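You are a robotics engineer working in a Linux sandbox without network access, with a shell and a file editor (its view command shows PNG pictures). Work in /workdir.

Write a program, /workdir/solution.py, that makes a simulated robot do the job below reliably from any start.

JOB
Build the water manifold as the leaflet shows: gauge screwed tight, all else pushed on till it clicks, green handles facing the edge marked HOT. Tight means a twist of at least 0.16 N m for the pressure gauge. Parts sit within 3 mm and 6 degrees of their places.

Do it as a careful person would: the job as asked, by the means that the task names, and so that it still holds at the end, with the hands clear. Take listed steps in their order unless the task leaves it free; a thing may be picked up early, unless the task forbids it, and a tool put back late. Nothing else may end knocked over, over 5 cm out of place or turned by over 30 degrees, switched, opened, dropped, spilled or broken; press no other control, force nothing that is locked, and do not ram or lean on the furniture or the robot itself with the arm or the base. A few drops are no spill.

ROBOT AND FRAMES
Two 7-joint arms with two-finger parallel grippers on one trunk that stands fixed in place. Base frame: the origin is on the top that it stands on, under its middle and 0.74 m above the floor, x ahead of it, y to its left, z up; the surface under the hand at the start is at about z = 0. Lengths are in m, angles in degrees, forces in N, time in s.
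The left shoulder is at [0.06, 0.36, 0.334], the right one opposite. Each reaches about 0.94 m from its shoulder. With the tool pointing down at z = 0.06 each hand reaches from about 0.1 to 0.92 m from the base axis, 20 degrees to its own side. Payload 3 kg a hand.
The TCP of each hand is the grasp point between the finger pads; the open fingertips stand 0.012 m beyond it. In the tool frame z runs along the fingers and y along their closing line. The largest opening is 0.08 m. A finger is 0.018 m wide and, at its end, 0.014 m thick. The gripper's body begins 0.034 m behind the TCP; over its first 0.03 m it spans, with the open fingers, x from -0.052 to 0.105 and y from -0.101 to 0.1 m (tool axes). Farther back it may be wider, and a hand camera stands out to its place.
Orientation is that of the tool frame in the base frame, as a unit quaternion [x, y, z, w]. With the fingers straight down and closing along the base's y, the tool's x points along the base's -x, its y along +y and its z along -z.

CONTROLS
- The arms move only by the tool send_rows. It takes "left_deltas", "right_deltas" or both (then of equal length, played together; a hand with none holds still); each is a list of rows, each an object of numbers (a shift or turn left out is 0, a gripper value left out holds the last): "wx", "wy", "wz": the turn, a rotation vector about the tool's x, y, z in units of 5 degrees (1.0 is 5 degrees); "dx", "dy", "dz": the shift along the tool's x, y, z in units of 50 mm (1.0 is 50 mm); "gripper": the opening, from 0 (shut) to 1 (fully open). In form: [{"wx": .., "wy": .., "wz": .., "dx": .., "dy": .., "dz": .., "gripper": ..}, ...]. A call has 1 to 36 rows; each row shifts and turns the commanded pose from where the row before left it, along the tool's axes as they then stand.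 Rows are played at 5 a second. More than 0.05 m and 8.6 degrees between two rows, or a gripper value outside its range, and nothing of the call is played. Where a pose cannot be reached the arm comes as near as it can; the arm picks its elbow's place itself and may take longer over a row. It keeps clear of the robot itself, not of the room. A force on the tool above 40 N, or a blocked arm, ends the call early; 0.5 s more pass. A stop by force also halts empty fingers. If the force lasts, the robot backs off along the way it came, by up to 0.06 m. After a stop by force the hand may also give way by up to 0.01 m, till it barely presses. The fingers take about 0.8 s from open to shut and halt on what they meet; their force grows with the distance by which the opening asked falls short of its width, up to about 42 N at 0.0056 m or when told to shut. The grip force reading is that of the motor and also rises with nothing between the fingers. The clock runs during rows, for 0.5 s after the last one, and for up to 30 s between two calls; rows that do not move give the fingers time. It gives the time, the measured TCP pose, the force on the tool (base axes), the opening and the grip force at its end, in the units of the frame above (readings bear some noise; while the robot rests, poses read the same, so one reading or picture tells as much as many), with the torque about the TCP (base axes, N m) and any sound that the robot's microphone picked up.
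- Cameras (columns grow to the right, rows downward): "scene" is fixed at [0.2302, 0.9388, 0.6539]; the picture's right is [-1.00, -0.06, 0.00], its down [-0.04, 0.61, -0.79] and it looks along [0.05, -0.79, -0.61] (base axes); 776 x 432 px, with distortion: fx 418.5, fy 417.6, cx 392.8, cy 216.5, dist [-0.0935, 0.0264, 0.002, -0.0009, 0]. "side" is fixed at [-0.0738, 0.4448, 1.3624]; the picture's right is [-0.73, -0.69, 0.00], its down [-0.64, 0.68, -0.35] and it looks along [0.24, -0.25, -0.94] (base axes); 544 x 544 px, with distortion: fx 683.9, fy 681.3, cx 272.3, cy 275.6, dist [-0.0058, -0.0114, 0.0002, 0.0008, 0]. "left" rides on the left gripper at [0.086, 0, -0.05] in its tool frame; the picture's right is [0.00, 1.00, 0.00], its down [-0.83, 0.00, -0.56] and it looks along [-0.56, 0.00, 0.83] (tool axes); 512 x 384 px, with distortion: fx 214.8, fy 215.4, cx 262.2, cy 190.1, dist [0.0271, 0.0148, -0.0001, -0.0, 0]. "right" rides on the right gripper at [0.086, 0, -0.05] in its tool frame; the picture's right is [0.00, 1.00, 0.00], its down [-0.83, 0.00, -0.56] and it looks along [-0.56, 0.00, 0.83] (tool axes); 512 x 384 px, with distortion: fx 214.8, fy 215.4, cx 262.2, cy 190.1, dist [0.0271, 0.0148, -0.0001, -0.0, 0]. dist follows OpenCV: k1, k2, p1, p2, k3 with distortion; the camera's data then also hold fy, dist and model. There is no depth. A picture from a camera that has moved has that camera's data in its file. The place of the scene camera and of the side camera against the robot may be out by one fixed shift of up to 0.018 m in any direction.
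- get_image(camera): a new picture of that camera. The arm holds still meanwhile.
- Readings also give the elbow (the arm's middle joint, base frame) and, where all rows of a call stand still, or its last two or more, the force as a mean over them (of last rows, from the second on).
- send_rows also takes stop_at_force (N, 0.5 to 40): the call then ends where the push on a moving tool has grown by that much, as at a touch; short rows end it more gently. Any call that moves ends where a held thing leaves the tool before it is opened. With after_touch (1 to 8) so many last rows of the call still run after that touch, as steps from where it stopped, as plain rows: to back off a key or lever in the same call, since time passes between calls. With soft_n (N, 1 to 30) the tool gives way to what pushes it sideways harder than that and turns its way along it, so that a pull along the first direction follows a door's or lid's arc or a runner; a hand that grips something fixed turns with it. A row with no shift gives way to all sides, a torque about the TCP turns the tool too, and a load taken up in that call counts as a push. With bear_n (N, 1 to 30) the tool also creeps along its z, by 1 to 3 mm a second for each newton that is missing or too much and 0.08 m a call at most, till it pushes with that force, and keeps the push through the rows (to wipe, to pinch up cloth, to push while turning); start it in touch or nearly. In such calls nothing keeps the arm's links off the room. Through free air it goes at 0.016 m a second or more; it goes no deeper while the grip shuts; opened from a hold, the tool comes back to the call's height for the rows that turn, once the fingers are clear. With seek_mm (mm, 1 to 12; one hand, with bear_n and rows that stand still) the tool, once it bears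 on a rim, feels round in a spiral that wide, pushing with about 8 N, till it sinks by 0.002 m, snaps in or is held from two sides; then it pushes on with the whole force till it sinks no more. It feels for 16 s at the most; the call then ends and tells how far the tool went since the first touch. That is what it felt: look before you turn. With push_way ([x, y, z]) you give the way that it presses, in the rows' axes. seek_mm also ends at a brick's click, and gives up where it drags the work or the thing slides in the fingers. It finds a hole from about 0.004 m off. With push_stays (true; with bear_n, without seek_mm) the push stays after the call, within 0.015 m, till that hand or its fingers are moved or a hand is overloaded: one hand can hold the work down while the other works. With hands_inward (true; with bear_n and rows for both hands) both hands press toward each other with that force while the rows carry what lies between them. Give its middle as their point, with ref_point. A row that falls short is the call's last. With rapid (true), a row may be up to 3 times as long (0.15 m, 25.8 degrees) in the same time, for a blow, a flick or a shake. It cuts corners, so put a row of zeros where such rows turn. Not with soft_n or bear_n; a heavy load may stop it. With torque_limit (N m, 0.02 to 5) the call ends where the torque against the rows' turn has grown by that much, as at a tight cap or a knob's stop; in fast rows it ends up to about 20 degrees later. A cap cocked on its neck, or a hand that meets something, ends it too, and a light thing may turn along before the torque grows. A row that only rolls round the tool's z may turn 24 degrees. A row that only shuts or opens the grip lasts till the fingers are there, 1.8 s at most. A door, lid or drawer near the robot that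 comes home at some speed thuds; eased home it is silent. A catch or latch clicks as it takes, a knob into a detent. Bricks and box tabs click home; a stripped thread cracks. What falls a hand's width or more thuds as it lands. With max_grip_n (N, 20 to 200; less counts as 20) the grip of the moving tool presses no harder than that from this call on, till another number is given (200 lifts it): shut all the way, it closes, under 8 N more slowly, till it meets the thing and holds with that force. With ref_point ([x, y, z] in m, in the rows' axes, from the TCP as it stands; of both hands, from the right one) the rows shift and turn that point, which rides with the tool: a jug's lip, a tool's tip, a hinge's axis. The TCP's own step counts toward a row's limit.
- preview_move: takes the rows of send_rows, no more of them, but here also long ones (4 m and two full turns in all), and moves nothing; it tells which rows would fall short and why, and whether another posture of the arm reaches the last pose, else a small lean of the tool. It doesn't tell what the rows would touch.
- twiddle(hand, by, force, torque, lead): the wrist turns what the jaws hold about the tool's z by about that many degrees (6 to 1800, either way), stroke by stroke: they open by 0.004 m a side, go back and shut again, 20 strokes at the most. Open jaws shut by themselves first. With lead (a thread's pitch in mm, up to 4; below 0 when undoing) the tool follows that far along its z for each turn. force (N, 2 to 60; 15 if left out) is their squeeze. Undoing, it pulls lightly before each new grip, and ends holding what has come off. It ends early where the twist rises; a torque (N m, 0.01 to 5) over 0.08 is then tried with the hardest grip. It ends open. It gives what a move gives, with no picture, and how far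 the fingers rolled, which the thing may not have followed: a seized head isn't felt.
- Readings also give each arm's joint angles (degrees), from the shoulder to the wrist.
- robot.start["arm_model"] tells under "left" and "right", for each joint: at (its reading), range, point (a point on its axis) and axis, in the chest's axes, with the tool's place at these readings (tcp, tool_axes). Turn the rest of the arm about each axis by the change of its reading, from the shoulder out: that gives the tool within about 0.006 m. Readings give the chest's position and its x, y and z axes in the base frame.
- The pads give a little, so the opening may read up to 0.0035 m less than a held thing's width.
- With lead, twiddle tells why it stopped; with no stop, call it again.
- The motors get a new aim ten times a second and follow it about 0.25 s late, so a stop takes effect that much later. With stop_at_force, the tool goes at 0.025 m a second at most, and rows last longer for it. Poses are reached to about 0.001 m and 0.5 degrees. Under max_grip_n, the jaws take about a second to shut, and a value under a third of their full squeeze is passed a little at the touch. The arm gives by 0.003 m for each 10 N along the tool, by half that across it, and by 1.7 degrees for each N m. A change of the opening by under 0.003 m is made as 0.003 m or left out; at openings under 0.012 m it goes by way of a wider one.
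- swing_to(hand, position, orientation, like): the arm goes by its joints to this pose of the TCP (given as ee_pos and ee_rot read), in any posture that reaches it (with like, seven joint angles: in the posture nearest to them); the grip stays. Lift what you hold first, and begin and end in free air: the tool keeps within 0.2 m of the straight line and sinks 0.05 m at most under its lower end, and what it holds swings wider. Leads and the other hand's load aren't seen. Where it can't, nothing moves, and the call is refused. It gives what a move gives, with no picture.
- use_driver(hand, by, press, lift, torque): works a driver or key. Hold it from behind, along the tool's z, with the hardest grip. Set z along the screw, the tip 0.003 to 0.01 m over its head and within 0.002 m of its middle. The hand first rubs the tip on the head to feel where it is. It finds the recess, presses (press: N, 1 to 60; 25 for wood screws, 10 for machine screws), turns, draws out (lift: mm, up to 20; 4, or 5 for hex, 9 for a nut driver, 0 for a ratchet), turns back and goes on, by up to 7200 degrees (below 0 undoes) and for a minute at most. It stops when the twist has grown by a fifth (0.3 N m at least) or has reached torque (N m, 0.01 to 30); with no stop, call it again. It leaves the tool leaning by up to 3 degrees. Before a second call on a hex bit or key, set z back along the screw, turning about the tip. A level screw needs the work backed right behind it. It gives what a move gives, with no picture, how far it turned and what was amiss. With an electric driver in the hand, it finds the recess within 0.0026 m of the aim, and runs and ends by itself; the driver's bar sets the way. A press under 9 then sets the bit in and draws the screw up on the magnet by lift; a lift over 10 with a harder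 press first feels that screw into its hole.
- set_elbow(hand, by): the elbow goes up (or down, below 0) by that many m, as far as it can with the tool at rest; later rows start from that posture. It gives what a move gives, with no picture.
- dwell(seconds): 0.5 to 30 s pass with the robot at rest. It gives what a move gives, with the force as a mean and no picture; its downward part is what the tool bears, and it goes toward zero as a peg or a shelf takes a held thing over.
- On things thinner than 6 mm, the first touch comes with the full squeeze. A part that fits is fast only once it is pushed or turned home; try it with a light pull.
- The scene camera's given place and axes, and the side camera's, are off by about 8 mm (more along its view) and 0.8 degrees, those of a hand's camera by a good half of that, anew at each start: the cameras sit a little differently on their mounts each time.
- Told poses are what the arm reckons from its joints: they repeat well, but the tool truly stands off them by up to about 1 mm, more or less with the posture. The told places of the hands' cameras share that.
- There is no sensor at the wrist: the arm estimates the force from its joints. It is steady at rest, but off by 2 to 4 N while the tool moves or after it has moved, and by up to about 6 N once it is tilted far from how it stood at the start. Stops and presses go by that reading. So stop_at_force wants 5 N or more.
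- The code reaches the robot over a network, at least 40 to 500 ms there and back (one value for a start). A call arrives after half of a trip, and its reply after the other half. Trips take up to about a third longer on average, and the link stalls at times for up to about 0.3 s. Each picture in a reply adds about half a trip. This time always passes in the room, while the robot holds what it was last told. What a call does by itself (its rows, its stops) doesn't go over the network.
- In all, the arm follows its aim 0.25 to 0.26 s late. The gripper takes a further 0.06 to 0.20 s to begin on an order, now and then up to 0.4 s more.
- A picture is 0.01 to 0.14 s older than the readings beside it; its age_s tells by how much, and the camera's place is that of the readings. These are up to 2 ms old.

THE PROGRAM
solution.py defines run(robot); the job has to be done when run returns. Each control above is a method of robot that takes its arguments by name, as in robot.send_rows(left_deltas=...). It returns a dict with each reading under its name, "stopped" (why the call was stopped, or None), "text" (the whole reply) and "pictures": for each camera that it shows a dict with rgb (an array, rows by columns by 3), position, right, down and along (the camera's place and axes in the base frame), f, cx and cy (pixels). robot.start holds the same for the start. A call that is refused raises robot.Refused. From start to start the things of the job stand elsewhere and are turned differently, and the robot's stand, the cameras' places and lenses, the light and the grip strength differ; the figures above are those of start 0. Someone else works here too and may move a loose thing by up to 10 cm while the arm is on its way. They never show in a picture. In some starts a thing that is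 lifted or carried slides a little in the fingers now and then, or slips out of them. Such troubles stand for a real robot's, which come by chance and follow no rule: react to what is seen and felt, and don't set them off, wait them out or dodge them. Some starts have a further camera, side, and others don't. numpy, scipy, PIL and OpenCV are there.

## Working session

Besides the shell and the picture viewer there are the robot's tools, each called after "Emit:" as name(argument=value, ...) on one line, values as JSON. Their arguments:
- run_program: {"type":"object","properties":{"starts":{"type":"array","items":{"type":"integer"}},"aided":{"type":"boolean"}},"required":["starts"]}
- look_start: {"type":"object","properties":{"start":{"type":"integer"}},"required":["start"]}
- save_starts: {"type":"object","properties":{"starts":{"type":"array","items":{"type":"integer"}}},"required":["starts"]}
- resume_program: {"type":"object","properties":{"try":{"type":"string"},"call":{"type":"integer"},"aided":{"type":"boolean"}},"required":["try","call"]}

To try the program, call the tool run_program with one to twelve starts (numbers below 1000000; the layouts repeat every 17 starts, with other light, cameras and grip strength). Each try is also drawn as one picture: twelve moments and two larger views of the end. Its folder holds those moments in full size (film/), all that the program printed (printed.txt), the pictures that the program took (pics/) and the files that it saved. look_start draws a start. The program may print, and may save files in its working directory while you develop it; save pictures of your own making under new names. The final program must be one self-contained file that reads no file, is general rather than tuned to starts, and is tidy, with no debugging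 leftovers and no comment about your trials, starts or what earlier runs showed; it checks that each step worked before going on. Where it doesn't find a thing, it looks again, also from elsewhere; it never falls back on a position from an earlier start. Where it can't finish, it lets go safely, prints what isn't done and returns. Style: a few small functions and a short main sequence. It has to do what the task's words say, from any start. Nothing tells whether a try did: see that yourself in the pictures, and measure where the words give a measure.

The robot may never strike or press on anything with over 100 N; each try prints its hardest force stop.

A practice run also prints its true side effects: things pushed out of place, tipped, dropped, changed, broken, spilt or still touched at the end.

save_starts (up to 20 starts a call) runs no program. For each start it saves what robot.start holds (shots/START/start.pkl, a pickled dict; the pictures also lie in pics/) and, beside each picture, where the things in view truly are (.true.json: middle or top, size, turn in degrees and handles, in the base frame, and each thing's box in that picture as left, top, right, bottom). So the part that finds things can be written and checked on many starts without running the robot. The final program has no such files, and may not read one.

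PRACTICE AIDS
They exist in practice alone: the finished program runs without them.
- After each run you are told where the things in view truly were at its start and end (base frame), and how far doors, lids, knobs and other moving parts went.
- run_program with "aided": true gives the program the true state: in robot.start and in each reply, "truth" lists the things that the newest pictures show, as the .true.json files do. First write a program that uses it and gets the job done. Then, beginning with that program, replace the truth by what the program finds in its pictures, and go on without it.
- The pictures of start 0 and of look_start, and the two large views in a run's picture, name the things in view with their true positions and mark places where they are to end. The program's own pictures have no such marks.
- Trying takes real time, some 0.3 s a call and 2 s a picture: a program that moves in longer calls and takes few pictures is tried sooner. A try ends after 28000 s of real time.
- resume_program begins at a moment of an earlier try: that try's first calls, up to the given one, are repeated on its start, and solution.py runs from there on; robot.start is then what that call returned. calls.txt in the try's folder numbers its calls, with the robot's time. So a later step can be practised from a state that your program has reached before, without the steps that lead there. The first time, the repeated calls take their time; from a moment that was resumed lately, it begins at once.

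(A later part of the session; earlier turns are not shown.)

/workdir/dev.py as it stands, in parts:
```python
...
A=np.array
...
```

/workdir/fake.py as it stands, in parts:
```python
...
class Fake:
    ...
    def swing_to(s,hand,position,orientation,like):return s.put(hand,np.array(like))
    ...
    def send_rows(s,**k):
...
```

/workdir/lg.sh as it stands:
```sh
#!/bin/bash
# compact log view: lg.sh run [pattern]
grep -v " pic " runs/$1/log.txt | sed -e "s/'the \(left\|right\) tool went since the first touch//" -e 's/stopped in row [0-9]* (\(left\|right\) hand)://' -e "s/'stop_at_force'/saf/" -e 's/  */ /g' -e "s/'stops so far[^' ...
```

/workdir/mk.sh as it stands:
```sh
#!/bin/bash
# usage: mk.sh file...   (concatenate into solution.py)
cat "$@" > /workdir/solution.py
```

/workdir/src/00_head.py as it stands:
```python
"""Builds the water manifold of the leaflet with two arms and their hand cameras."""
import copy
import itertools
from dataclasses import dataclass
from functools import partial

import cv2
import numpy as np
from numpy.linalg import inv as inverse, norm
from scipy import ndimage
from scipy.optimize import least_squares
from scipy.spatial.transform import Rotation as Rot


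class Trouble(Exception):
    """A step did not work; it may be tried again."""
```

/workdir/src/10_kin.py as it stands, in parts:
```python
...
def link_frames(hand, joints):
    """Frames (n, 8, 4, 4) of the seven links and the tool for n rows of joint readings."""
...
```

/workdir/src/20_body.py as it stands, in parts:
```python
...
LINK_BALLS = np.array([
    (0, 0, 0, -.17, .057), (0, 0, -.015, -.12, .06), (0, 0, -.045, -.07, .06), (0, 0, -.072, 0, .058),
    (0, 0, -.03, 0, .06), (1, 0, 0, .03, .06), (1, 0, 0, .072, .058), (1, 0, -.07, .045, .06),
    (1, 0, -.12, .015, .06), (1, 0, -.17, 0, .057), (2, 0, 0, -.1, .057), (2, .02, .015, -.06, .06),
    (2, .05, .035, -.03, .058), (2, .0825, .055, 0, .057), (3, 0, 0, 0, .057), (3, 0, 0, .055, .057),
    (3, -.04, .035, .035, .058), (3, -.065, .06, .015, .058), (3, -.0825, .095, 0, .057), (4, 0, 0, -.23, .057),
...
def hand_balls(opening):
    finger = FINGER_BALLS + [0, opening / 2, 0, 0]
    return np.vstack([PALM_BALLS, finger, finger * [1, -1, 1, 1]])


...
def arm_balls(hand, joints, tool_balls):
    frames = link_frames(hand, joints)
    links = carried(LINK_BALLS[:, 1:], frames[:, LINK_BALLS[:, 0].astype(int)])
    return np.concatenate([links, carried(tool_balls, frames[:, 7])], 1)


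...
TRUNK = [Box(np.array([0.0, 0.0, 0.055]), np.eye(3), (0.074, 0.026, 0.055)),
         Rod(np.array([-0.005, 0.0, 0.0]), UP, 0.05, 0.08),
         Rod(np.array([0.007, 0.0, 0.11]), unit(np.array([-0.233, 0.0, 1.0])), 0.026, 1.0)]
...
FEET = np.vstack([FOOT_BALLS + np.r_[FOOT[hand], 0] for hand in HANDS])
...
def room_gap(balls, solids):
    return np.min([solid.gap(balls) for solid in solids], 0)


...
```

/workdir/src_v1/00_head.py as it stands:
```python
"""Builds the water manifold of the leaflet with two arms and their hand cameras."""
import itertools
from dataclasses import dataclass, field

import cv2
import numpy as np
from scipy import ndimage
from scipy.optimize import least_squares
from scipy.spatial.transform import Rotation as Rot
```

```bash
cd /workdir && ./lg.sh 018_start4 "##" 220 | grep -v "## REF" | head -120; ls runs/018_start4 runs/018_start4/pics | head -30; head -20 runs/018_start4/calls.txt
```

```text
## stock 14
## frames blue stub 24363
## rough blue stub 0.259 [0.283 0.581 0.05 ] 0.0
## TROUBLE the robot refuses the left arm's way
## frames blue stub 24225
## rough blue stub 0.261 [0.23 0.53 0.05] 0.0
## frames blue stub 7946
## found blue stub 0.254 mid [230.4 532.1 50. ] axis [0. 0. 1.] x [1. 0. 0.]
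## found blue stub 0.215 mid [286.4 582. 50. ] axis [0. 0. 1.] x [1. 0. 0.]
## found blue stub 0.127 mid [262.7 562.8 38.3] axis [0.69 0.62 0.36] x [ 0.28 0.23 -0.93]
## found blue stub 0.124 mid [268.7 569.5 41. ] axis [-0.69 -0.57 -0.45] x [ 0.34 0.29 -0.89]
## odd []
## frames blue stub 14257
## rough blue stub 0.25 [0.283 0.581 0.05 ] 0.0
## frames blue stub 2231
## found blue stub 0.205 mid [337.9 531. 50. ] axis [0. 0. 1.] x [1. 0. 0.]
## found blue stub 0.198 mid [343.6 524.1 43.5] axis [ 0.68 -0.59 0.43] x [ 0.33 -0.28 -0.9 ]
## found blue stub 0.182 mid [284.1 579.9 50. ] axis [0. 0. 1.] x [1. 0. 0.]
## found blue stub 0.13 mid [331.1 536. 43.6] axis [-0.57 0.49 -0.66] x [ 0.5 -0.42 -0.75]
## odd []
## frames red stub 7590
## rough red stub 0.262 [0.285 0.531 0.05 ] 0.0
## TROUBLE the robot refuses the left arm's way
## frames blue stub 14481
## rough blue stub 0.242 [0.339 0.531 0.05 ] 0.0
## frames blue stub 1787
## found blue stub 0.329 mid [273.9 597.9 35. ] axis [-0.57 0.69 0.44] x [-0.34 0.29 -0.9 ]
## found blue stub 0.262 mid [285.4 580.6 50. ] axis [0. 0. 1.] x [1. 0. 0.]
## found blue stub 0.245 mid [277.3 592.2 51.2] axis [-0.57 0.71 -0.41] x [ 0.32 -0.27 -0.91]
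## found blue stub 0.218 mid [339.4 532. 50. ] axis [0. 0. 1.] x [1. 0. 0.]
## odd []
## frames blue stub 10384
## rough blue stub 0.242 [0.339 0.531 0.05 ] 0.0
## frames blue stub 1502
## found blue stub 0.219 mid [339.3 531.9 50. ] axis [0. 0. 1.] x [1. 0. 0.]
## found blue stub 0.151 mid [332.4 559. 57.7] axis [ 0.16 -0.63 0.76] x [ 0.14 -0.75 -0.65]
## found blue stub 0.118 mid [340.2 525.6 50. ] axis [0. 0. 1.] x [1. 0. 0.]
## found blue stub 0.118 mid [336.9 539.8 55. ] axis [0. 0. 1.] x [1. 0. 0.]
## odd []
## frames red stub 7975
## rough red stub 0.266 [0.285 0.531 0.05 ] 0.0
## frames red stub 6350
## found red stub 0.244 mid [284.5 530.9 50. ] axis [0. 0. 1.] x [1. 0. 0.]
## found red stub 0.119 mid [306.1 558.9 46.4] axis [ 0.45 0.58 -0.68] x [-0.36 -0.58 -0.73]
## found red stub 0.108 mid [294.2 539.5 50. ] axis [0. 0. 1.] x [1. 0. 0.]
## found red stub 0.104 mid [320.4 542.9 46.7] axis [ 0.75 0.25 -0.61] x [-0.57 -0.21 -0.79]
## odd []
## frames blue stub 5678
## rough blue stub 0.209 [0.398 0.106 0.069] 102.718
## frames blue stub 745
## odd []
## frames blue stub 16078
## rough blue stub 0.518 [0.338 0.647 0.001] 104.516
## OFF left [ 10. -1. -55. 152. -3. 29. -13.] [-16. 0. 16. 0. 1. -0. -1.]
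## frames blue stub 70
## found blue stub 0.112 mid [291.4 593.8 50. ] axis [0. 0. 1.] x [1. 0. 0.]
## odd []
## frames blue stub 43070
## rough blue stub 0.704 [0.332 0.553 0.05 ] 0.0
## frames blue stub 2967
## found blue stub 0.244 mid [339. 532.5 50. ] axis [0. 0. 1.] x [1. 0. 0.]
## found blue stub 0.126 mid [342.4 520.5 30.7] axis [ 0.25 -0.96 0.16] x [ 0.03 -0.16 -0.99]
## found blue stub 0.12 mid [337. 538.1 55. ] axis [0. 0. 1.] x [1. 0. 0.]
## found blue stub 0.109 mid [336.7 543.6 46.8] axis [-0.15 0.82 -0.56] x [ 0.1 -0.55 -0.83]
## odd []
## TREE 1
## hover gauge 0.363 [ 0.37 -0.194 0.008] | est [ 371.4 -193.5 8. ] 90.0
## fit left gauge on cold port 6
## load gauge foot [-0.4 0.8 -0.5] mid [-0.4 0.8 -0.5] rot [-0.1 0.1 0. ]
## hover end stop 0.34 [0.467 0.38 0. ] | est [467.8 381.3 0. ] 90.0
## fit left end stop on cold port 5
## load end stop SLID foot [1.5 0.6 0.2] mid [0.1 0.2 0.1] rot [ 1.7 -5.1 -0. ]
## pushed True [-0.021 -0.952 0.097]
## hover end stop 0.403 [0.295 0.432 0. ] | est [295.2 432.2 0. ] 90.0 true end stop [295. 431. 15.] -83.0 0
## fit right end stop on hot port 3
## TREE 4
## load end stop foot [0.1 0.9 2.8] mid [-0.3 0.8 2.8] rot [ 0.6 -1.7 -0. ] TRUE [1.2 0.3 0.3] tilt 0
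## pushed True [-0.886 -0.757 0.001]
## hover end stop 0.517 [0.23 0.459 0. ] | est [229.2 459.7 0. ] 90.0 true end stop [230. 459. 15.] -110.0 0
## fit right end stop on hot port 6
## load end stop foot [-0.7 0.5 1. ] mid [-0.2 0. 1. ] rot [ 2. 1.8 -0. ] TRUE [0.7 0.5 0.3] tilt 0
## pushed True [ 0.407 -0.14 -0. ]
## hover valve 0.374 [ 0.316 -0.131 0. ] | est [ 315.5 -131.5 0. ] -84.5 true ed valve [ 310. -133. 30.] -86.0 0
## fit right valve on cold port 2
## load valve foot [-1.2 0.4 -1.9] mid [-0.4 0.8 -1.8] rot [-0.5 1.5 -1.6] TRUE [-0.5 -0.1 0.2] -2 tilt 0
## pushed True [ 0.361 -0.093 -0.198]
## handle 3.094 | est [363.3 278.2 60. ] 267.0 true ed valve [357. 277. 90.] -92.0 0
## hover valve 0.362 [ 0.409 -0.048 0. ] | est [408.6 -47.8 0. ] -77.9 true ed valve [403. -50. 30.] -77.0 0
## fit right valve on cold port 3
## load valve foot [ 0.8 0.4 -1.3] mid [ 1. 0.4 -1.2] rot [-0.2 0.4 0.7] TRUE [ 0.4 -0.2 0.5] 1 tilt 0
## pushed True [-0.058 -0.259 -0.099]
## handle 9.522 | est [363.6 220.2 60. ] 260.5 true ed valve [357. 219. 90.] -89.0 1
## correct left valve on cold port 3
## hover valve 0.393 [0.364 0.22 0.06 ] | est [364.3 220.5 60. ] -87.8 true ed valve [357. 219. 90.] -89.0 1
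## handle 1.886 | est [363.7 220.8 60. ] 268.2 true ed valve [357. 220. 90.] -91.0 1
## hover valve 0.329 [ 0.309 -0.06 0. ] | est [309.5 -60. 0. ] -68.5 true ed valve [303. -63. 30.] -68.0 0
## fit left valve on cold port 4
## load valve foot [-1.5 -0. -1.2] mid [-0.5 0.4 -1. ] rot [-0.6 2. -1.6] TRUE [-0.7 -0.3 -0.2] 1 tilt 0
## pushed True [ 0.507 -0.826 -0.199]
## handle 1.287 | est [362.9 162.1 60. ] 268.8 true ed valve [357. 161. 90.] -89.0 1
## hover valve 0.364 [0.151 0.02 0. ] | est [150.7 19.5 0. ] -82.9 true ed valve [145. 18. 30.] -81.0 0
## fit right valve on hot port 2
## load valve SLID foot [-0.7 0.5 -2.9] mid [-0.1 0.3 -2.8] rot [-0.4 1.1 4.5] TRUE [-0.7 -0.7 -0.7] 5 tilt 1
## pushed True [ 0.711 -0.055 -2.482]
## handle 0.156 | est [267.2 277.7 60. ] -89.8 true ed valve [261. 277. 90.] -89.0 0
## hover valve 0.372 [ 0.245 -0.07 0. ] | est [244.4 -69.9 0. ] 259.9 true ed valve [239. -70. 30.] -103.0 0
## fit right valve on hot port 4
## load valve foot [ 0.1 -0.3 -1. ] mid [ 0.2 -0. -1. ] rot [-0.5 0.2 -0. ] TRUE [-0.5 0.2 0.2] 0 tilt 0
## pushed True [1.139 1.013 0.001]
## handle 0.984 | est [268.5 162.9 60. ] -89.0 true ed valve [262. 161. 90.] -90.0 2
## hover valve 0.332 [ 0.223 -0.116 0. ] | est [ 223. -115.6 0. ] -87.5 true ed valve [ 216. -117. 30.] -88.0 0
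## fit left valve on hot port 5
## load valve foot [-0.6 1.1 -1.3] mid [ 0.4 0.8 -1.2] rot [ 0.6 2. -0.2] TRUE [-1.1 -0.5 0.1] 0 tilt 0
## pushed True [ 0.386 -1.064 -0.4 ]
## handle 1.63 | est [267.6 103.9 60. ] 268.4 true ed valve [261. 103. 90.] -90.0 0
## hover arrestor 0.361 [ 0.301 -0.194 0. ] | est [ 299.3 -194.3 0. ] 90.0 true arrestor [ 300. -195. 53.] -98.0 0
## fit left arrestor on cold port 1
## TREE 3
## load arrestor SLID foot [-4.3 1.5 0.5] mid [-1.5 1.1 0.4] rot [ 0.4 3. -0. ] TRUE [ 1.6 -0.1 0.8] tilt 0
## pushed False [ 1.397 -0.258 18.883]
runs/018_start4:
calls.txt
film
film.png
log.txt
pics
printed.txt
solution.py
truth.pkl

runs/018_start4/pics:
000_left.json
000_left.png
000_right.json
000_right.png
000_scene.json
000_scene.png
000_side.json
000_side.png
003_right.json
003_right.png
006_right.json
006_right.png
008_right.json
008_right.png
011_right.json
011_right.png
016_right.json
016_right.png
021_right.json
1 2.4 s swing_to
2 4.4 s swing_to
3 4.6 s get_image
4 6.4 s swing_to
5 6.6 s get_image
6 8.7 s swing_to
7 8.9 s get_image
8 15.1 s swing_to
9 15.3 s get_image
10 17.3 s swing_to
11 19.1 s swing_to
12 20.2 s swing_to
13 20.4 s get_image
14 22.7 s swing_to
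15 24.7 s swing_to
16 26.6 s swing_to
17 26.9 s get_image
18 29.4 s swing_to
19 31.7 s swing_to
20 34.0 s swing_to
```

```bash
cd /workdir && cat > t.py <<'E'
from dev import *
import re,ast
rows=set()
for f in glob.glob('runs/018*/log.txt'):
    for l in open(f):
        if l.startswith('## REF'):
            m=re.findall(r'\[.*?\]',l);rows.add((l.split()[2],tuple(ast.literal_eval(m[0])),tuple(ast.literal_eval(m[1]))))
def rep(h,j):
    b=arm_balls(h,A([j]),hand_balls(.08))[0];far=b[20:];own=b[:11]
    d=norm(far[:,None,:3]-own[None,:,:3],axis=-1)-far[:,None,3]-own[None,:,3];d[:3]=9
    i,k=np.unravel_index(d.argmin(),d.shape)
    e=norm(far[:,None,:3]-FEET[None,:,:3],axis=-1)-far[:,None,3]-FEET[None,:,3];u,v=np.unravel_index(e.argmin(),e.shape)
    nm=lambda i:('L%d'%i if i<30 else 'P%d%s'%(i-30,hand_balls(.08)[i-30].round(3)))
    return f'self {d.min()*1e3:.0f} {nm(i+20)}-{k} feet {e.min()*1e3:.0f} {nm(u+20)}-{v}'
for h,a,b in sorted(rows):
    if np.abs(A(a)-b).max()<=5:print(h,A(b).astype(int),'REF',rep(h,b),'| from',rep(h,a)[:8])
E
python3 t.py; ./lg.sh 018_start4 "." 220 | grep -n "fit left arrestor" ; ./lg.sh 018_start4 "." 220 | grep -v "## REF\|REFUSED" | sed -n '/fit left arrestor/,$p' | head -70
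```

```text
left [ -4 -81 -80 166 -65  91  61] REF self 77 L26-6 feet 136 P58[ 0.088  0.    -0.06   0.02 ]-11 | from self 72 
left [ -1 -56 -87 165 -63  66  55] REF self 81 L26-6 feet 131 P58[ 0.088  0.    -0.06   0.02 ]-11 | from self 81 
left [  1 -51 -89 165 -61  61  53] REF self 81 L26-6 feet 128 P58[ 0.088  0.    -0.06   0.02 ]-11 | from self 81 
left [  2 -51 -91 165 -63  60  54] REF self 81 L26-6 feet 126 P58[ 0.088  0.    -0.06   0.02 ]-11 | from self 81 
left [ -2 -57 -87 166 -64  67  55] REF self 75 L26-6 feet 124 P58[ 0.088  0.    -0.06   0.02 ]-11 | from self 81 
left [ -1 -56 -87 165 -63  66  55] REF self 81 L26-6 feet 131 P58[ 0.088  0.    -0.06   0.02 ]-11 | from self 81 
left [  2 -53 -89 165 -63  63  55] REF self 81 L26-6 feet 128 P58[ 0.088  0.    -0.06   0.02 ]-11 | from self 81 
left [  2 -52 -91 165 -64  61  55] REF self 80 L26-6 feet 126 P58[ 0.088  0.    -0.06   0.02 ]-11 | from self 81 
left [  3 -37 -91 167 -55  45  48] REF self 70 L26-6 feet 123 P58[ 0.088  0.    -0.06   0.02 ]-11 | from self 70 
left [  3 -37 -91 167 -55  45  48] REF self 70 L26-6 feet 123 P58[ 0.088  0.    -0.06   0.02 ]-11 | from self 70 
left [  3 -36 -91 167 -54  45  48] REF self 70 L26-6 feet 122 P58[ 0.088  0.    -0.06   0.02 ]-11 | from self 70 
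left [  3 -36 -91 167 -54  45  48] REF self 70 L26-6 feet 122 P58[ 0.088  0.    -0.06   0.02 ]-11 | from self 70 
left [  9 -87 -79 167 -72 103  27] REF self 71 L26-6 feet 140 P58[ 0.088  0.    -0.06   0.02 ]-11 | from self 66 
left [  7 -82 -77 167 -69  99  28] REF self 67 P58[ 0.088  0.    -0.06   0.02 ]-6 feet 140 P58[ 0.088  0.    -0.06   0.02 ]-11 | from self 71 
left [  8 -84 -78 167 -70 100  27] REF self 70 P58[ 0.088  0.    -0.06   0.02 ]-6 feet 140 P58[ 0.088  0.    -0.06   0.02 ]-11 | from self 71 
left [  9 -87 -79 167 -72 103  27] REF self 71 L26-6 feet 140 P58[ 0.088  0.    -0.06   0.02 ]-11 | from self 58 
left [  9 -87 -77 167 -70 103  27] REF self 65 P58[ 0.088  0.    -0.06   0.02 ]-6 feet 143 P58[ 0.088  0.    -0.06   0.02 ]-11 | from self 58 
left [ 22 -53 -75 167 -67  57  16] REF self 73 L26-6 feet 172 P58[ 0.088  0.    -0.06   0.02 ]-11 | from self 69 
left [ 21 -56 -78 165 -69  60 -42] REF self 83 L26-6 feet 167 P17[ 0.01  -0.092 -0.044  0.01 ]-11 | from self 78 
left [ 22 -55 -78 165 -70  58 -42] REF self 83 L26-6 feet 170 P17[ 0.01  -0.092 -0.044  0.01 ]-11 | from self 78 
left [ 23 -57 -80 165 -71  60 -42] REF self 82 L26-6 feet 165 P17[ 0.01  -0.092 -0.044  0.01 ]-11 | from self 78 
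left [ 25 -58 -77 167 -70  61  14] REF self 72 L26-6 feet 173 P58[ 0.088  0.    -0.06   0.02 ]-11 | from self 75 
left [ 40 -58 -81 164 -73  61 -84] REF self 87 L26-6 feet 194 P0[-0.01  -0.092 -0.044  0.01 ]-11 | from self 83 
left [ 40 -58 -81 164 -73  61 -85] REF self 87 L26-6 feet 195 P0[-0.01  -0.092 -0.044  0.01 ]-11 | from self 82 
left [ 40 -58 -81 164 -73  61 -85] REF self 87 L26-6 feet 195 P0[-0.01  -0.092 -0.044  0.01 ]-11 | from self 83 
left [ 40 -58 -81 164 -73  61 -84] REF self 87 L26-6 feet 194 P0[-0.01  -0.092 -0.044  0.01 ]-11 | from self 83 
left [ 61 -52 -75 167 -54  98  22] REF self 38 P58[ 0.088  0.    -0.06   0.02 ]-6 feet 81 P71[ 0.003 -0.047  0.005  0.007]-11 | from self 46 
left [ 60 -52 -74 167 -53  98  22] REF self 36 P58[ 0.088  0.    -0.06   0.02 ]-6 feet 81 P71[ 0.003 -0.047  0.005  0.007]-11 | from self 42 
left [ 61 -54 -74 168 -53  99  21] REF self 32 P58[ 0.088  0.    -0.06   0.02 ]-6 feet 73 P71[ 0.003 -0.047  0.005  0.007]-11 | from self 42 
left [ 61 -52 -75 167 -54  98  22] REF self 38 P58[ 0.088  0.    -0.06   0.02 ]-6 feet 81 P71[ 0.003 -0.047  0.005  0.007]-11 | from self 42 
left [ 63 -56 -74 170 -52 102  19] REF self 21 P58[ 0.088  0.    -0.06   0.02 ]-6 feet 51 P71[ 0.003 -0.047  0.005  0.007]-11 | from self 42 
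left [ 65 -54 -71 167 -51  94  19] REF self 38 P58[ 0.088  0.    -0.06   0.02 ]-6 feet 96 P71[ 0.003 -0.047  0.005  0.007]-11 | from self 41 
left [ 65 -53 -73 168 -52  95  19] REF self 37 P58[ 0.088  0.    -0.06   0.02 ]-6 feet 81 P71[ 0.003 -0.047  0.005  0.007]-11 | from self 41 
left [ 67 -65 -65 170 -60  99  20] REF self 36 P58[ 0.088  0.    -0.06   0.02 ]-6 feet 115 P71[ 0.003 -0.047  0.005  0.007]-11 | from self 34 
325:## fit left arrestor on cold port 1
## fit left arrestor on cold port 1
## TREE 3
517 send l {saf: 12} t1032 [362.2 336. 178.4] F [-0.4 1.1 -0.1] w 0.0212 41.1 
## load arrestor SLID foot [-4.3 1.5 0.5] mid [-1.5 1.1 0.4] rot [ 0.4 3. -0. ] TRUE [ 1.6 -0.1 0.8] tilt 0
519 send l {saf: 12} t1034 [361.8 335.1 169.2] F [-1. -0.5 -0.2] w 0.0212 41.2 
520 send l t1035 [362.4 335. 166. ] F [-2.3 0.2 7.4] w 0.0212 41.1 
521 send l t1036 [363.8 335. 165.7] F [-4.1 -0.3 16.2] w 0.0212 40.9 
## pushed False [ 1.397 -0.258 18.883]
522 send l t1037 [363.3 334.7 171.7] F [-0.7 0.4 -2.5] w 0.0212 40.7 
523 send l {saf: 12} t1038 [359.1 335.1 168.6] F [ 0.4 1.1 -0.4] w 0.0212 41.2 
524 send l t1040 [359.1 335.2 163.4] F [ 1. 1.1 -1.9] w 0.0212 41.0 
525 send l t1041 [359.1 335.1 157.6] F [ 0.3 0.9 -1.6] w 0.0212 40.6 
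526 send l t1042 [358.9 335.2 150.2] F [-0.6 0.5 -1.7] w 0.0212 41.0 
527 send l t1044 [361.1 335.3 146.4] F [1.8 1.6 8.1] w 0.0212 41.1 ['heard: snap']
## pushed True [-1.303 0.042 -0.417]
528 send l t1045 [361.6 335.2 146.5] F [ 6. -0.2 -16.2] w 0.0212 40.5 
529 send l g0.47 t1047 [361.7 335.2 146.4] F [-2.7 1.3 -1.4] w 0.0382 0.0 
530 send l {saf: 24} t1050 [360.4 334.9 198.2] F [-1.9 2.6 -1.4] w 0.0382 0.0 
531 send r g0.47 t1056 [ 482. -359.4 428.2] F [0.5 1.1 0.4] w 0.0376 0.1 
## hover arrestor 0.419 [ 0.236 -0.194 0. ] | est [ 234.4 -194.6 0. ] 90.0 true arrestor [ 235. -195. 53.] -98.0 0
535 send r t1061 [ 234.2 -194.6 142. ] F [ 1.6 -1.1 1.1] w 0.0376 0.1 
536 send r {saf: 12} t1064 [ 234.4 -194.3 87. ] F [ 1.4 -1.2 1.1] w 0.0376 0.1 
537 send r g0.00 t1066 [ 234.5 -194.3 87. ] F [ 1.4 -1.1 1.6] w 0.0214 41.2 
538 send r {saf: 12} t1068 [ 234.5 -194.7 141.8] F [ 1.7 -0.4 -1.2] w 0.0214 40.8 
## fit right arrestor on hot port 1
551 send r {saf: 12} t1084 [267.2 335.9 178.1] F [ 0.7 -1.3 0.2] w 0.0214 40.8 
## load arrestor SLID foot [-4.8 0.8 -0.6] mid [-2. 1. -0.7] rot [-0.2 3.1 0. ] TRUE [-0. 0.5 0.9] tilt 1
553 send r {saf: 12} t1086 [267.3 335. 169.9] F [ 1.3 -0.8 -1.2] w 0.0214 41.4 
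554 send r t1087 [266.8 335.4 166.2] F [ 1.2 -0.8 2.7] w 0.0214 41.4 
555 send r t1089 [267.2 335.7 166.2] F [ 0.1 -3.6 12.1] w 0.0214 41.0 
556 send r t1090 [267.1 335.3 166.2] F [ 0.6 -2.6 12.4] w 0.0214 40.4 
557 send r t1090 [267.2 335.3 166.2] F [ 0.8 -2.6 17.3] w 0.0214 40.3 
## pushed False [-0.013 0.379 18.452]
558 send r t1091 [267.3 335.2 171.7] F [ 1.5 -0.8 -0.8] w 0.0214 40.7 
559 send r {saf: 12} t1092 [264. 335.5 169.4] F [ 1.8 -1.6 -0.2] w 0.0214 40.8 
560 send r t1094 [264. 335.6 164.4] F [ 1.9 -0.7 1.2] w 0.0214 41.2 
561 send r t1095 [263.4 335.7 159.2] F [-0.2 0.4 0.2] w 0.0214 41.3 
562 send r t1096 [263.6 335.6 151.7] F [ 1.1 -0.7 -0.4] w 0.0214 40.7 
563 send r t1098 [263.9 336.1 148.1] F [ 0.7 -2.5 6. ] w 0.0214 41.2 
564 send r t1100 [266.5 335.4 146.7] F [ 0.8 -8.9 16.9] w 0.0214 41.3 ['heard: snap']
## pushed True [-0.713 0.479 -1.048]
565 send r t1100 [266.5 335.2 146.7] F [ 2.9 2.1 -6.3] w 0.0214 40.8 
566 send r g0.47 t1102 [266.5 335.3 146.8] F [ 1.8 0. -0.2] w 0.0384 0.1 
567 send r {saf: 24} t1105 [266.4 335.8 198.7] F [ 2.9 -0.8 0.2] w 0.0384 0.1 
568 send l g0.40 t1107 [290.5 734.3 365.4] F [-1.7 2.3 0. ] w 0.0322 0.0 
## hover blue stub 0.216 [0.339 0.532 0. ] | est [338.1 530.3 0. ] 90.0 true ipe stub [340. 530. 50.] -90.0 0
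## TROUBLE a blue stub is not where it was
## TROUBLE the robot refuses the left arm's way
## frames blue stub 8484
## rough blue stub 0.205 [0.285 0.58 0.05 ] 0.0
## frames blue stub 2442
## found blue stub 0.192 mid [284.5 579.9 50. ] axis [0. 0. 1.] x [1. 0. 0.]
## found blue stub 0.099 mid [291.8 572.2 50. ] axis [0. 0. 1.] x [1. 0. 0.]
## found blue stub 0.095 mid [291.2 572.7 36.9] axis [ 0.41 -0.8 -0.44] x [-0.22 0.38 -0.9 ]
## found blue stub 0.091 mid [294.7 566.9 19.9] axis [ 0.44 -0.84 -0.33] x [-0.16 0.29 -0.94]
## odd []
## frames blue stub 13286
## rough blue stub 0.256 [0.283 0.581 0.05 ] 0.0
## frames blue stub 2250
## found blue stub 0.194 mid [284.5 579.7 50. ] axis [0. 0. 1.] x [1. 0. 0.]
## found blue stub 0.099 mid [292.5 571.2 50. ] axis [0. 0. 1.] x [1. 0. 0.]
## found blue stub 0.096 mid [319.4 518. 17.1] axis [ 0.1 -0.98 -0.15] x [-0.03 0.15 -0.99]
## found blue stub 0.095 mid [291.1 572.6 36.6] axis [ 0.42 -0.81 -0.42] x [-0.21 0.36 -0.91]
## odd []
## frames blue stub 4646
## rough blue stub 0.185 [0.411 0.163 0.051] 127.631
## frames blue stub 4629
## found blue stub 0.111 mid [408. 157. 25.2] axis [-0.05 -1. -0.03] x [ 0. 0.03 -1. ]
## found blue stub 0.107 mid [402.2 222. 30.6] axis [-0.14 0.98 -0.15] x [ 0.03 -0.15 -0.99]
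## found blue stub 0.078 mid [430.6 157.6 20.1] axis [ 0.47 -0.85 -0.23] x [-0.11 0.2 -0.97]
```

```bash
cd /workdir && cat >> t.py <<'E'
print()
for h,a,b in sorted(rows):
    if np.abs(A(a)-b).max()<=5:
        F=link_frames(h,A([b]))[0];G=link_frames(h,A([a]))[0];B=arm_balls(h,A([b]),hand_balls(.08))
        print(A(b).astype(int),'tcp',F[7,:3,3].round(3),'from',G[7,:3,3].round(3),'elb',F[3,:3,3].round(2),'wr',F[5,:3,3].round(2),'z',F[7,:3,2].round(2),'trunk',room_gap(B[:,5:],TRUNK).round(3), 'ymax',(B[0,:,1]+B[0,:,3]).max().round(3))
E
python3 t.py | sed -n '/^$/,$p'
```

```text
[ -4 -81 -80 166 -65  91  61] tcp [0.159 0.588 0.161] from [0.158 0.583 0.158] elb [-0.25  0.42  0.4 ] wr [0.09 0.61 0.37] z [-0.05 -0.25 -0.97] trunk [0.27] ymax 0.737
[ -1 -56 -87 165 -63  66  55] tcp [0.161 0.606 0.113] from [0.166 0.604 0.114] elb [-0.2   0.44  0.51] wr [0.09 0.62 0.33] z [-0.04 -0.25 -0.97] trunk [0.275] ymax 0.742
[  1 -51 -89 165 -61  61  53] tcp [0.163 0.603 0.103] from [0.166 0.604 0.114] elb [-0.18  0.45  0.53] wr [0.09 0.62 0.32] z [-0.04 -0.27 -0.96] trunk [0.279] ymax 0.74
[  2 -51 -91 165 -63  60  54] tcp [0.163 0.603 0.097] from [0.166 0.604 0.114] elb [-0.18  0.45  0.53] wr [0.09 0.62 0.31] z [-0.04 -0.26 -0.96] trunk [0.282] ymax 0.74
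[ -2 -57 -87 166 -64  67  55] tcp [0.158 0.599 0.112] from [0.165 0.597 0.108] elb [-0.21  0.43  0.51] wr [0.09 0.62 0.33] z [-0.05 -0.26 -0.97] trunk [0.272] ymax 0.737
[ -1 -56 -87 165 -63  66  55] tcp [0.161 0.606 0.113] from [0.165 0.597 0.108] elb [-0.2   0.44  0.51] wr [0.09 0.62 0.33] z [-0.04 -0.25 -0.97] trunk [0.275] ymax 0.742
[  2 -53 -89 165 -63  63  55] tcp [0.167 0.601 0.104] from [0.165 0.597 0.108] elb [-0.19  0.45  0.53] wr [0.1  0.62 0.32] z [-0.06 -0.26 -0.96] trunk [0.282] ymax 0.741
[  2 -52 -91 165 -64  61  55] tcp [0.163 0.603 0.097] from [0.165 0.597 0.108] elb [-0.19  0.45  0.53] wr [0.09 0.62 0.31] z [-0.04 -0.26 -0.97] trunk [0.282] ymax 0.741
[  3 -37 -91 167 -55  45  48] tcp [0.167 0.603 0.087] from [0.165 0.611 0.091] elb [-0.13  0.45  0.59] wr [0.09 0.61 0.3 ] z [-0.   -0.25 -0.97] trunk [0.284] ymax 0.723
[  3 -37 -91 167 -55  45  48] tcp [0.167 0.603 0.087] from [0.169 0.611 0.091] elb [-0.13  0.45  0.59] wr [0.09 0.61 0.3 ] z [-0.   -0.25 -0.97] trunk [0.284] ymax 0.723
[  3 -36 -91 167 -54  45  48] tcp [0.164 0.602 0.086] from [0.169 0.611 0.091] elb [-0.12  0.45  0.59] wr [0.09 0.61 0.3 ] z [-0.01 -0.26 -0.97] trunk [0.284] ymax 0.722
[  3 -36 -91 167 -54  45  48] tcp [0.164 0.602 0.086] from [0.164 0.611 0.089] elb [-0.12  0.45  0.59] wr [0.09 0.61 0.3 ] z [-0.01 -0.26 -0.97] trunk [0.284] ymax 0.722
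[  9 -87 -79 167 -72 103  27] tcp [0.179 0.572 0.159] from [0.169 0.594 0.181] elb [-0.24  0.49  0.37] wr [0.14 0.6  0.38] z [-0.22 -0.13 -0.97] trunk [0.308] ymax 0.724
[  7 -82 -77 167 -69  99  28] tcp [0.174 0.574 0.163] from [0.177 0.582 0.168] elb [-0.24  0.48  0.4 ] wr [0.14 0.6  0.38] z [-0.23 -0.14 -0.96] trunk [0.301] ymax 0.724
[  8 -84 -78 167 -70 100  27] tcp [0.179 0.572 0.161] from [0.177 0.582 0.168] elb [-0.24  0.48  0.38] wr [0.14 0.6  0.38] z [-0.22 -0.14 -0.97] trunk [0.305] ymax 0.724
[  9 -87 -79 167 -72 103  27] tcp [0.179 0.572 0.159] from [0.178 0.567 0.176] elb [-0.24  0.49  0.37] wr [0.14 0.6  0.38] z [-0.22 -0.13 -0.97] trunk [0.308] ymax 0.724
[  9 -87 -77 167 -70 103  27] tcp [0.181 0.57  0.168] from [0.178 0.567 0.176] elb [-0.24  0.49  0.37] wr [0.14 0.59 0.39] z [-0.22 -0.13 -0.97] trunk [0.308] ymax 0.723
[ 22 -53 -75 167 -67  57  16] tcp [0.304 0.547 0.155] from [0.304 0.545 0.161] elb [-0.13  0.52  0.54] wr [0.22 0.56 0.36] z [ 0.01  0.01 -1.  ] trunk [0.318] ymax 0.686
[ 21 -56 -78 165 -69  60 -42] tcp [0.295 0.572 0.154] from [0.298 0.567 0.153] elb [-0.15  0.53  0.52] wr [0.21 0.58 0.36] z [ 0.01 -0.   -1.  ] trunk [0.318] ymax 0.708
[ 22 -55 -78 165 -70  58 -42] tcp [0.303 0.57  0.154] from [0.298 0.567 0.153] elb [-0.14  0.53  0.53] wr [0.21 0.58 0.36] z [ 0.03  0.02 -1.  ] trunk [0.318] ymax 0.705
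[ 23 -57 -80 165 -71  60 -42] tcp [0.3   0.567 0.148] from [0.298 0.567 0.153] elb [-0.15  0.54  0.52] wr [0.21 0.58 0.35] z [ 0.01 -0.   -1.  ] trunk [0.318] ymax 0.706
[ 25 -58 -77 167 -70  61  14] tcp [0.309 0.537 0.155] from [0.308 0.546 0.167] elb [-0.14  0.54  0.52] wr [0.22 0.55 0.36] z [ 0.01  0.   -1.  ] trunk [0.318] ymax 0.682
[ 40 -58 -81 164 -73  61 -84] tcp [0.352 0.5   0.148] from [0.349 0.499 0.156] elb [-0.09  0.59  0.51] wr [0.27 0.53 0.35] z [ 0.02  0.01 -1.  ] trunk [0.316] ymax 0.684
[ 40 -58 -81 164 -73  61 -85] tcp [0.352 0.5   0.148] from [0.346 0.497 0.147] elb [-0.09  0.59  0.51] wr [0.27 0.53 0.35] z [ 0.02  0.01 -1.  ] trunk [0.316] ymax 0.684
[ 40 -58 -81 164 -73  61 -85] tcp [0.352 0.5   0.148] from [0.349 0.496 0.151] elb [-0.09  0.59  0.51] wr [0.27 0.53 0.35] z [ 0.02  0.01 -1.  ] trunk [0.316] ymax 0.684
[ 40 -58 -81 164 -73  61 -84] tcp [0.352 0.5   0.148] from [0.349 0.496 0.151] elb [-0.09  0.59  0.51] wr [0.27 0.53 0.35] z [ 0.02  0.01 -1.  ] trunk [0.316] ymax 0.684
[ 61 -52 -75 167 -54  98  22] tcp [0.224 0.433 0.151] from [0.247 0.448 0.164] elb [0.02 0.6  0.55] wr [0.3  0.41 0.36] z [-0.6   0.32 -0.73] trunk [0.31] ymax 0.697
[ 60 -52 -74 167 -53  98  22] tcp [0.224 0.432 0.154] from [0.232 0.441 0.155] elb [0.01 0.6  0.55] wr [0.3  0.42 0.36] z [-0.61  0.31 -0.73] trunk [0.31] ymax 0.696
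[ 61 -54 -74 168 -53  99  21] tcp [0.218 0.423 0.154] from [0.232 0.441 0.155] elb [0.01 0.61 0.54] wr [0.3  0.41 0.36] z [-0.6   0.32 -0.73] trunk [0.31] ymax 0.702
[ 61 -52 -75 167 -54  98  22] tcp [0.224 0.433 0.151] from [0.232 0.441 0.155] elb [0.02 0.6  0.55] wr [0.3  0.41 0.36] z [-0.6   0.32 -0.73] trunk [0.31] ymax 0.697
[ 63 -56 -74 170 -52 102  19] tcp [0.2   0.412 0.155] from [0.232 0.441 0.155] elb [0.02 0.62 0.53] wr [0.29 0.39 0.36] z [-0.62  0.35 -0.7 ] trunk [0.307] ymax 0.708
[ 65 -54 -71 167 -51  94  19] tcp [0.245 0.393 0.16 ] from [0.259 0.386 0.169] elb [0.03 0.61 0.54] wr [0.31 0.39 0.38] z [-0.52  0.3  -0.8 ] trunk [0.308] ymax 0.703
[ 65 -53 -73 168 -52  95  19] tcp [0.231 0.4   0.152] from [0.259 0.386 0.169] elb [0.03 0.61 0.54] wr [0.3  0.39 0.37] z [-0.55  0.32 -0.77] trunk [0.308] ymax 0.701
[ 67 -65 -65 170 -60  99  20] tcp [0.268 0.382 0.179] from [0.28  0.373 0.193] elb [0.02 0.64 0.5 ] wr [0.29 0.36 0.4 ] z [-0.28  0.4  -0.87] trunk [0.308] ymax 0.725
```

```bash
cd /workdir && cat > t.py <<'E'
from dev import *
import re,ast
rows=set()
for f in glob.glob('runs/018*/log.txt'):
    for l in open(f):
        if l.startswith('## REF'):
            m=re.findall(r'\[.*?\]',l);rows.add((l.split()[2],tuple(ast.literal_eval(m[0])),tuple(ast.literal_eval(m[1]))))
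L=LINK_BALLS[:,0].astype(int)
for h,a,b in sorted(rows):
    if np.abs(A(a)-b).max()<=5:
        o=[]
        for j in(b,a):
            B=arm_balls(h,A([j]),hand_balls(.08))[0];LL=np.r_[L,[6]*(len(B)-len(L))]
            d=norm(B[:,None,:3]-B[None,:,:3],axis=-1)-B[:,None,3]-B[None,:,3]
            o.append(' '.join('%d%d:%3.0f'%(u,v,1e3*d[LL==u][:,LL==v].min()) for u,v in((0,4),(0,5),(0,6),(1,4),(1,5),(1,6),(2,4),(2,5))))
        print(A(b).astype(int),o[0],'|',o[1])
E
python3 t.py; grep -h "refus\|REFUS" runs/01[3-7]*/log.txt | wc -l;  grep -h "OFF" runs/01[3-8]*/log.txt | head -40
```

```text
[ -4 -81 -80 166 -65  91  61] 04:179 05:173 06:116 14: 77 15: 77 16: 78 24: 68 25:250 | 04:176 05:167 06:111 14: 75 15: 72 16: 78 24: 67 25:248
[ -1 -56 -87 165 -63  66  55] 04:182 05:179 06:124 14: 80 15: 81 16:119 24: 69 25:252 | 04:182 05:179 06:126 14: 80 15: 81 16:120 24: 69 25:252
[  1 -51 -89 165 -61  61  53] 04:182 05:179 06:122 14: 80 15: 81 16:124 24: 69 25:252 | 04:182 05:179 06:126 14: 80 15: 81 16:120 24: 69 25:252
[  2 -51 -91 165 -63  60  54] 04:182 05:179 06:121 14: 80 15: 81 16:129 24: 69 25:252 | 04:182 05:179 06:126 14: 80 15: 81 16:120 24: 69 25:252
[ -2 -57 -87 166 -64  67  55] 04:179 05:174 06:116 14: 77 15: 75 16:116 24: 68 25:250 | 04:182 05:179 06:120 14: 80 15: 81 16:118 24: 69 25:252
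[ -1 -56 -87 165 -63  66  55] 04:182 05:179 06:124 14: 80 15: 81 16:119 24: 69 25:252 | 04:182 05:179 06:120 14: 80 15: 81 16:118 24: 69 25:252
[  2 -53 -89 165 -63  63  55] 04:182 05:179 06:122 14: 80 15: 81 16:124 24: 69 25:252 | 04:182 05:179 06:120 14: 80 15: 81 16:118 24: 69 25:252
[  2 -52 -91 165 -64  61  55] 04:182 05:179 06:121 14: 80 15: 80 16:129 24: 69 25:252 | 04:182 05:179 06:120 14: 80 15: 81 16:118 24: 69 25:252
[  3 -37 -91 167 -55  45  48] 04:176 05:165 06:120 14: 74 15: 70 16:137 24: 67 25:248 | 04:176 05:167 06:125 14: 74 15: 70 16:138 24: 67 25:248
[  3 -37 -91 167 -55  45  48] 04:176 05:165 06:120 14: 74 15: 70 16:137 24: 67 25:248 | 04:176 05:167 06:126 14: 74 15: 70 16:139 24: 67 25:248
[  3 -36 -91 167 -54  45  48] 04:176 05:165 06:119 14: 74 15: 70 16:136 24: 67 25:248 | 04:176 05:167 06:126 14: 74 15: 70 16:139 24: 67 25:248
[  3 -36 -91 167 -54  45  48] 04:176 05:165 06:119 14: 74 15: 70 16:136 24: 67 25:248 | 04:176 05:167 06:126 14: 74 15: 70 16:140 24: 67 25:248
[  9 -87 -79 167 -72 103  27] 04:176 05:167 06:123 14: 75 15: 71 16: 72 24: 67 25:248 | 04:181 05:178 06:134 14: 82 15: 84 16: 66 24: 69 25:252
[  7 -82 -77 167 -69  99  28] 04:175 05:167 06:122 14: 75 15: 72 16: 67 24: 67 25:248 | 04:178 05:173 06:129 14: 78 15: 78 16: 71 24: 68 25:250
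[  8 -84 -78 167 -70 100  27] 04:175 05:167 06:122 14: 75 15: 72 16: 70 24: 67 25:248 | 04:178 05:173 06:129 14: 78 15: 78 16: 71 24: 68 25:250
[  9 -87 -79 167 -72 103  27] 04:176 05:167 06:123 14: 75 15: 71 16: 72 24: 67 25:248 | 04:175 05:167 06:122 14: 75 15: 73 16: 58 24: 67 25:248
[  9 -87 -77 167 -70 103  27] 04:175 05:167 06:123 14: 75 15: 72 16: 65 24: 67 25:248 | 04:175 05:167 06:122 14: 75 15: 73 16: 58 24: 67 25:248
[ 22 -53 -75 167 -67  57  16] 04:175 05:167 06:162 14: 75 15: 73 16:128 24: 67 25:248 | 04:172 05:161 06:159 14: 73 15: 69 16:124 24: 67 25:245
[ 21 -56 -78 165 -69  60 -42] 04:182 05:179 06:159 14: 81 15: 83 16:115 24: 69 25:252 | 04:178 05:173 06:157 14: 78 15: 78 16:114 24: 68 25:250
[ 22 -55 -78 165 -70  58 -42] 04:182 05:179 06:163 14: 81 15: 83 16:117 24: 69 25:252 | 04:178 05:173 06:157 14: 78 15: 78 16:114 24: 68 25:250
[ 23 -57 -80 165 -71  60 -42] 04:182 05:179 06:159 14: 80 15: 82 16:116 24: 69 25:252 | 04:178 05:173 06:157 14: 78 15: 78 16:114 24: 68 25:250
[ 25 -58 -77 167 -70  61  14] 04:175 05:167 06:164 14: 75 15: 72 16:129 24: 67 25:248 | 04:175 05:166 06:168 14: 76 15: 75 16:125 24: 67 25:248
[ 40 -58 -81 164 -73  61 -84] 04:185 05:184 06:188 14: 83 15: 87 16:133 24: 69 25:254 | 04:182 05:178 06:183 14: 81 15: 83 16:127 24: 69 25:252
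[ 40 -58 -81 164 -73  61 -85] 04:185 05:184 06:189 14: 83 15: 87 16:134 24: 69 25:254 | 04:182 05:179 06:181 14: 81 15: 82 16:129 24: 69 25:252
[ 40 -58 -81 164 -73  61 -85] 04:185 05:184 06:189 14: 83 15: 87 16:134 24: 69 25:254 | 04:182 05:179 06:182 14: 81 15: 83 16:128 24: 69 25:252
[ 40 -58 -81 164 -73  61 -84] 04:185 05:184 06:188 14: 83 15: 87 16:133 24: 69 25:254 | 04:182 05:179 06:182 14: 81 15: 83 16:128 24: 69 25:252
[ 61 -52 -75 167 -54  98  22] 04:175 05:167 06: 82 14: 75 15: 74 16: 38 24: 67 25:248 | 04:184 05:184 06:111 14: 85 15: 91 16: 46 24: 69 25:255
[ 60 -52 -74 167 -53  98  22] 04:175 05:167 06: 81 14: 76 15: 74 16: 36 24: 67 25:248 | 04:178 05:173 06: 93 14: 79 15: 80 16: 42 24: 68 25:250
[ 61 -54 -74 168 -53  99  21] 04:172 05:161 06: 72 14: 72 15: 69 16: 32 24: 67 25:246 | 04:178 05:173 06: 93 14: 79 15: 80 16: 42 24: 68 25:250
[ 61 -52 -75 167 -54  98  22] 04:175 05:167 06: 82 14: 75 15: 74 16: 38 24: 67 25:248 | 04:178 05:173 06: 93 14: 79 15: 80 16: 42 24: 68 25:250
[ 63 -56 -74 170 -52 102  19] 04:166 05:150 06: 49 14: 66 15: 58 16: 21 24: 65 25:241 | 04:178 05:173 06: 93 14: 79 15: 80 16: 42 24: 68 25:250
[ 65 -54 -71 167 -51  94  19] 04:175 05:167 06: 94 14: 76 15: 76 16: 38 24: 67 25:248 | 04:178 05:172 06:108 14: 80 15: 83 16: 41 24: 68 25:250
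[ 65 -53 -73 168 -52  95  19] 04:172 05:161 06: 80 14: 73 15: 69 16: 37 24: 67 25:246 | 04:178 05:172 06:108 14: 80 15: 83 16: 41 24: 68 25:250
[ 67 -65 -65 170 -60  99  20] 04:165 05:148 06:105 14: 69 15: 63 16: 36 24: 65 25:241 | 04:164 05:148 06:117 14: 70 15: 65 16: 34 24: 65 25:241
17
## OFF left [ 10.  -1. -55. 152.  -3.  29. -13.] [-16.   0.  16.   0.   1.  -0.  -1.]
## OFF right [ 41.  -0. -18. 131.  -0.  49.  23.] [-21.  -0.  21.   0.   0.  -0.  -0.]
## OFF right [ 70.  -1. -52. 126.  -0.  54. -61.] [-36.   0.  36.   0.   0.  -0.   0.]
## OFF right [-59. -62.  37. 116.  83. 124.  17.] [ 26.  15.  -3.   1. -16. -22.   5.]
## OFF right [ 42.  -0. -19. 131.  -0.  49.  23.] [-22.   0.  22.  -0.   0.   0.  -0.]
## OFF right [-18.  -0.  41. 131.   0.  49.  23.] [ 37.  -0. -37.   0.  -0.  -0.   0.]
## OFF right [ -6.   1.  27. 130.  -0.  49. -19.] [ 24.   0. -24.  -0.   0.   0.  -0.]
## OFF right [  75.   -1.  -14.  114.   -0.   68. -189.] [-17.   0.  17.   0.   0.  -0.   0.]
## OFF right [ 70.  -1. -51. 126.  -1.  54. -61.] [-21.   0.  21.  -0.   0.   0.   0.]
## OFF right [ 53.  -0. -30. 131.  -0.  49.  23.] [-32.   0.  32.  -0.   0.  -0.  -0.]
## OFF right [  5.   2.  13. 128.  -1.  50. -61.] [ 12.  -0. -12.  -0.   0.   0.  -0.]
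## OFF right [  5.   2.  14. 128.  -1.  50. -61.] [ 13.  -0. -13.  -0.   0.  -0.  -0.]
## OFF right [ 59.  -0. -36. 131.  -0.  49.  23.] [-39.  -0.  39.   0.   0.  -0.  -0.]
## OFF right [ 32.   1. -12. 130.  -0.  49. -19.] [-14.   0.  14.  -0.   0.   0.  -0.]
```

```bash
cd /workdir && cat > x2.py <<'E'
np.set_printoptions(suppress=True, linewidth=220, precision=3)
def run(robot):
    def go(h,j,like=True,lk=None):
        f=link_frames(h,np.array(j,float))[0,7]
        k=dict(like=list(map(float,lk if lk is not None else j))) if like else {}
        try:
            r=robot.swing_to(hand=h,position=f[:3,3].tolist(),orientation=Rot.from_matrix(f[:3,:3]).as_quat().tolist(),**k)
            print(h[0],'OK ',np.round(j),'like' if like else '',np.round(r[h+'_joint angles']),r['stopped'] or '');return r
        except robot.Refused as e:
            print(h[0],'REF',np.round(j),'like' if like else '',str(e)[:60])
    def prev(h,r,j):
        f=link_frames(h,np.array(j,float))[0,7];R=Rot.from_quat(r[h+'_ee_rot']).as_matrix()
        v=np.r_[R.T@(f[:3,3]-r[h+'_ee_pos'])/.05,Rot.from_matrix(R.T@f[:3,:3]).as_rotvec(degrees=True)/5]
        row=dict(zip(("dx","dy","dz","wx","wy","wz"),v.tolist()))
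        print('PREV',robot.preview_move(**{h+'_deltas':[row]})['text'][:400]);return row
    h='left'
    go(h,[-6,-37,-44,160,-39,44,-40]);go(h,[10,-49,-64,166,-58,54,-40]);r=go(h,[20,-53,-77,166,-68,56,-42])
    g=[26,-60,-83,165,-75,63,-41]
    go(h,g);row=prev(h,r,g)
    r2=robot.send_rows(left_deltas=[row]);print(r2['left_joint angles'],r2['stopped'],r2['left_ee_pos'],link_frames(h,np.array(g,float))[0,7,:3,3])
    go(h,g);go(h,g,lk=r2['left_joint angles'])
    for d in (-10,10,20):
        r3=robot.set_elbow(hand=h,by=-0.03*np.sign(d));print('elbow',r3['left_joint angles'])
    go(h,[20,-53,-77,166,-68,56,-42]);go(h,g,like=False)
    go(h,[0,-35,-50,135,-30,70,-35])
    for q4 in (150,158,162,165,168):
        for q3 in (-70,-80,-90,-100):
            go(h,[26,-50,q3,q4,-75,63,-41])
        go(h,[0,-35,-50,135,-30,70,-35])
E
./mk.sh src/00_head.py src/10_kin.py x2.py
```

```text
(no output)
```

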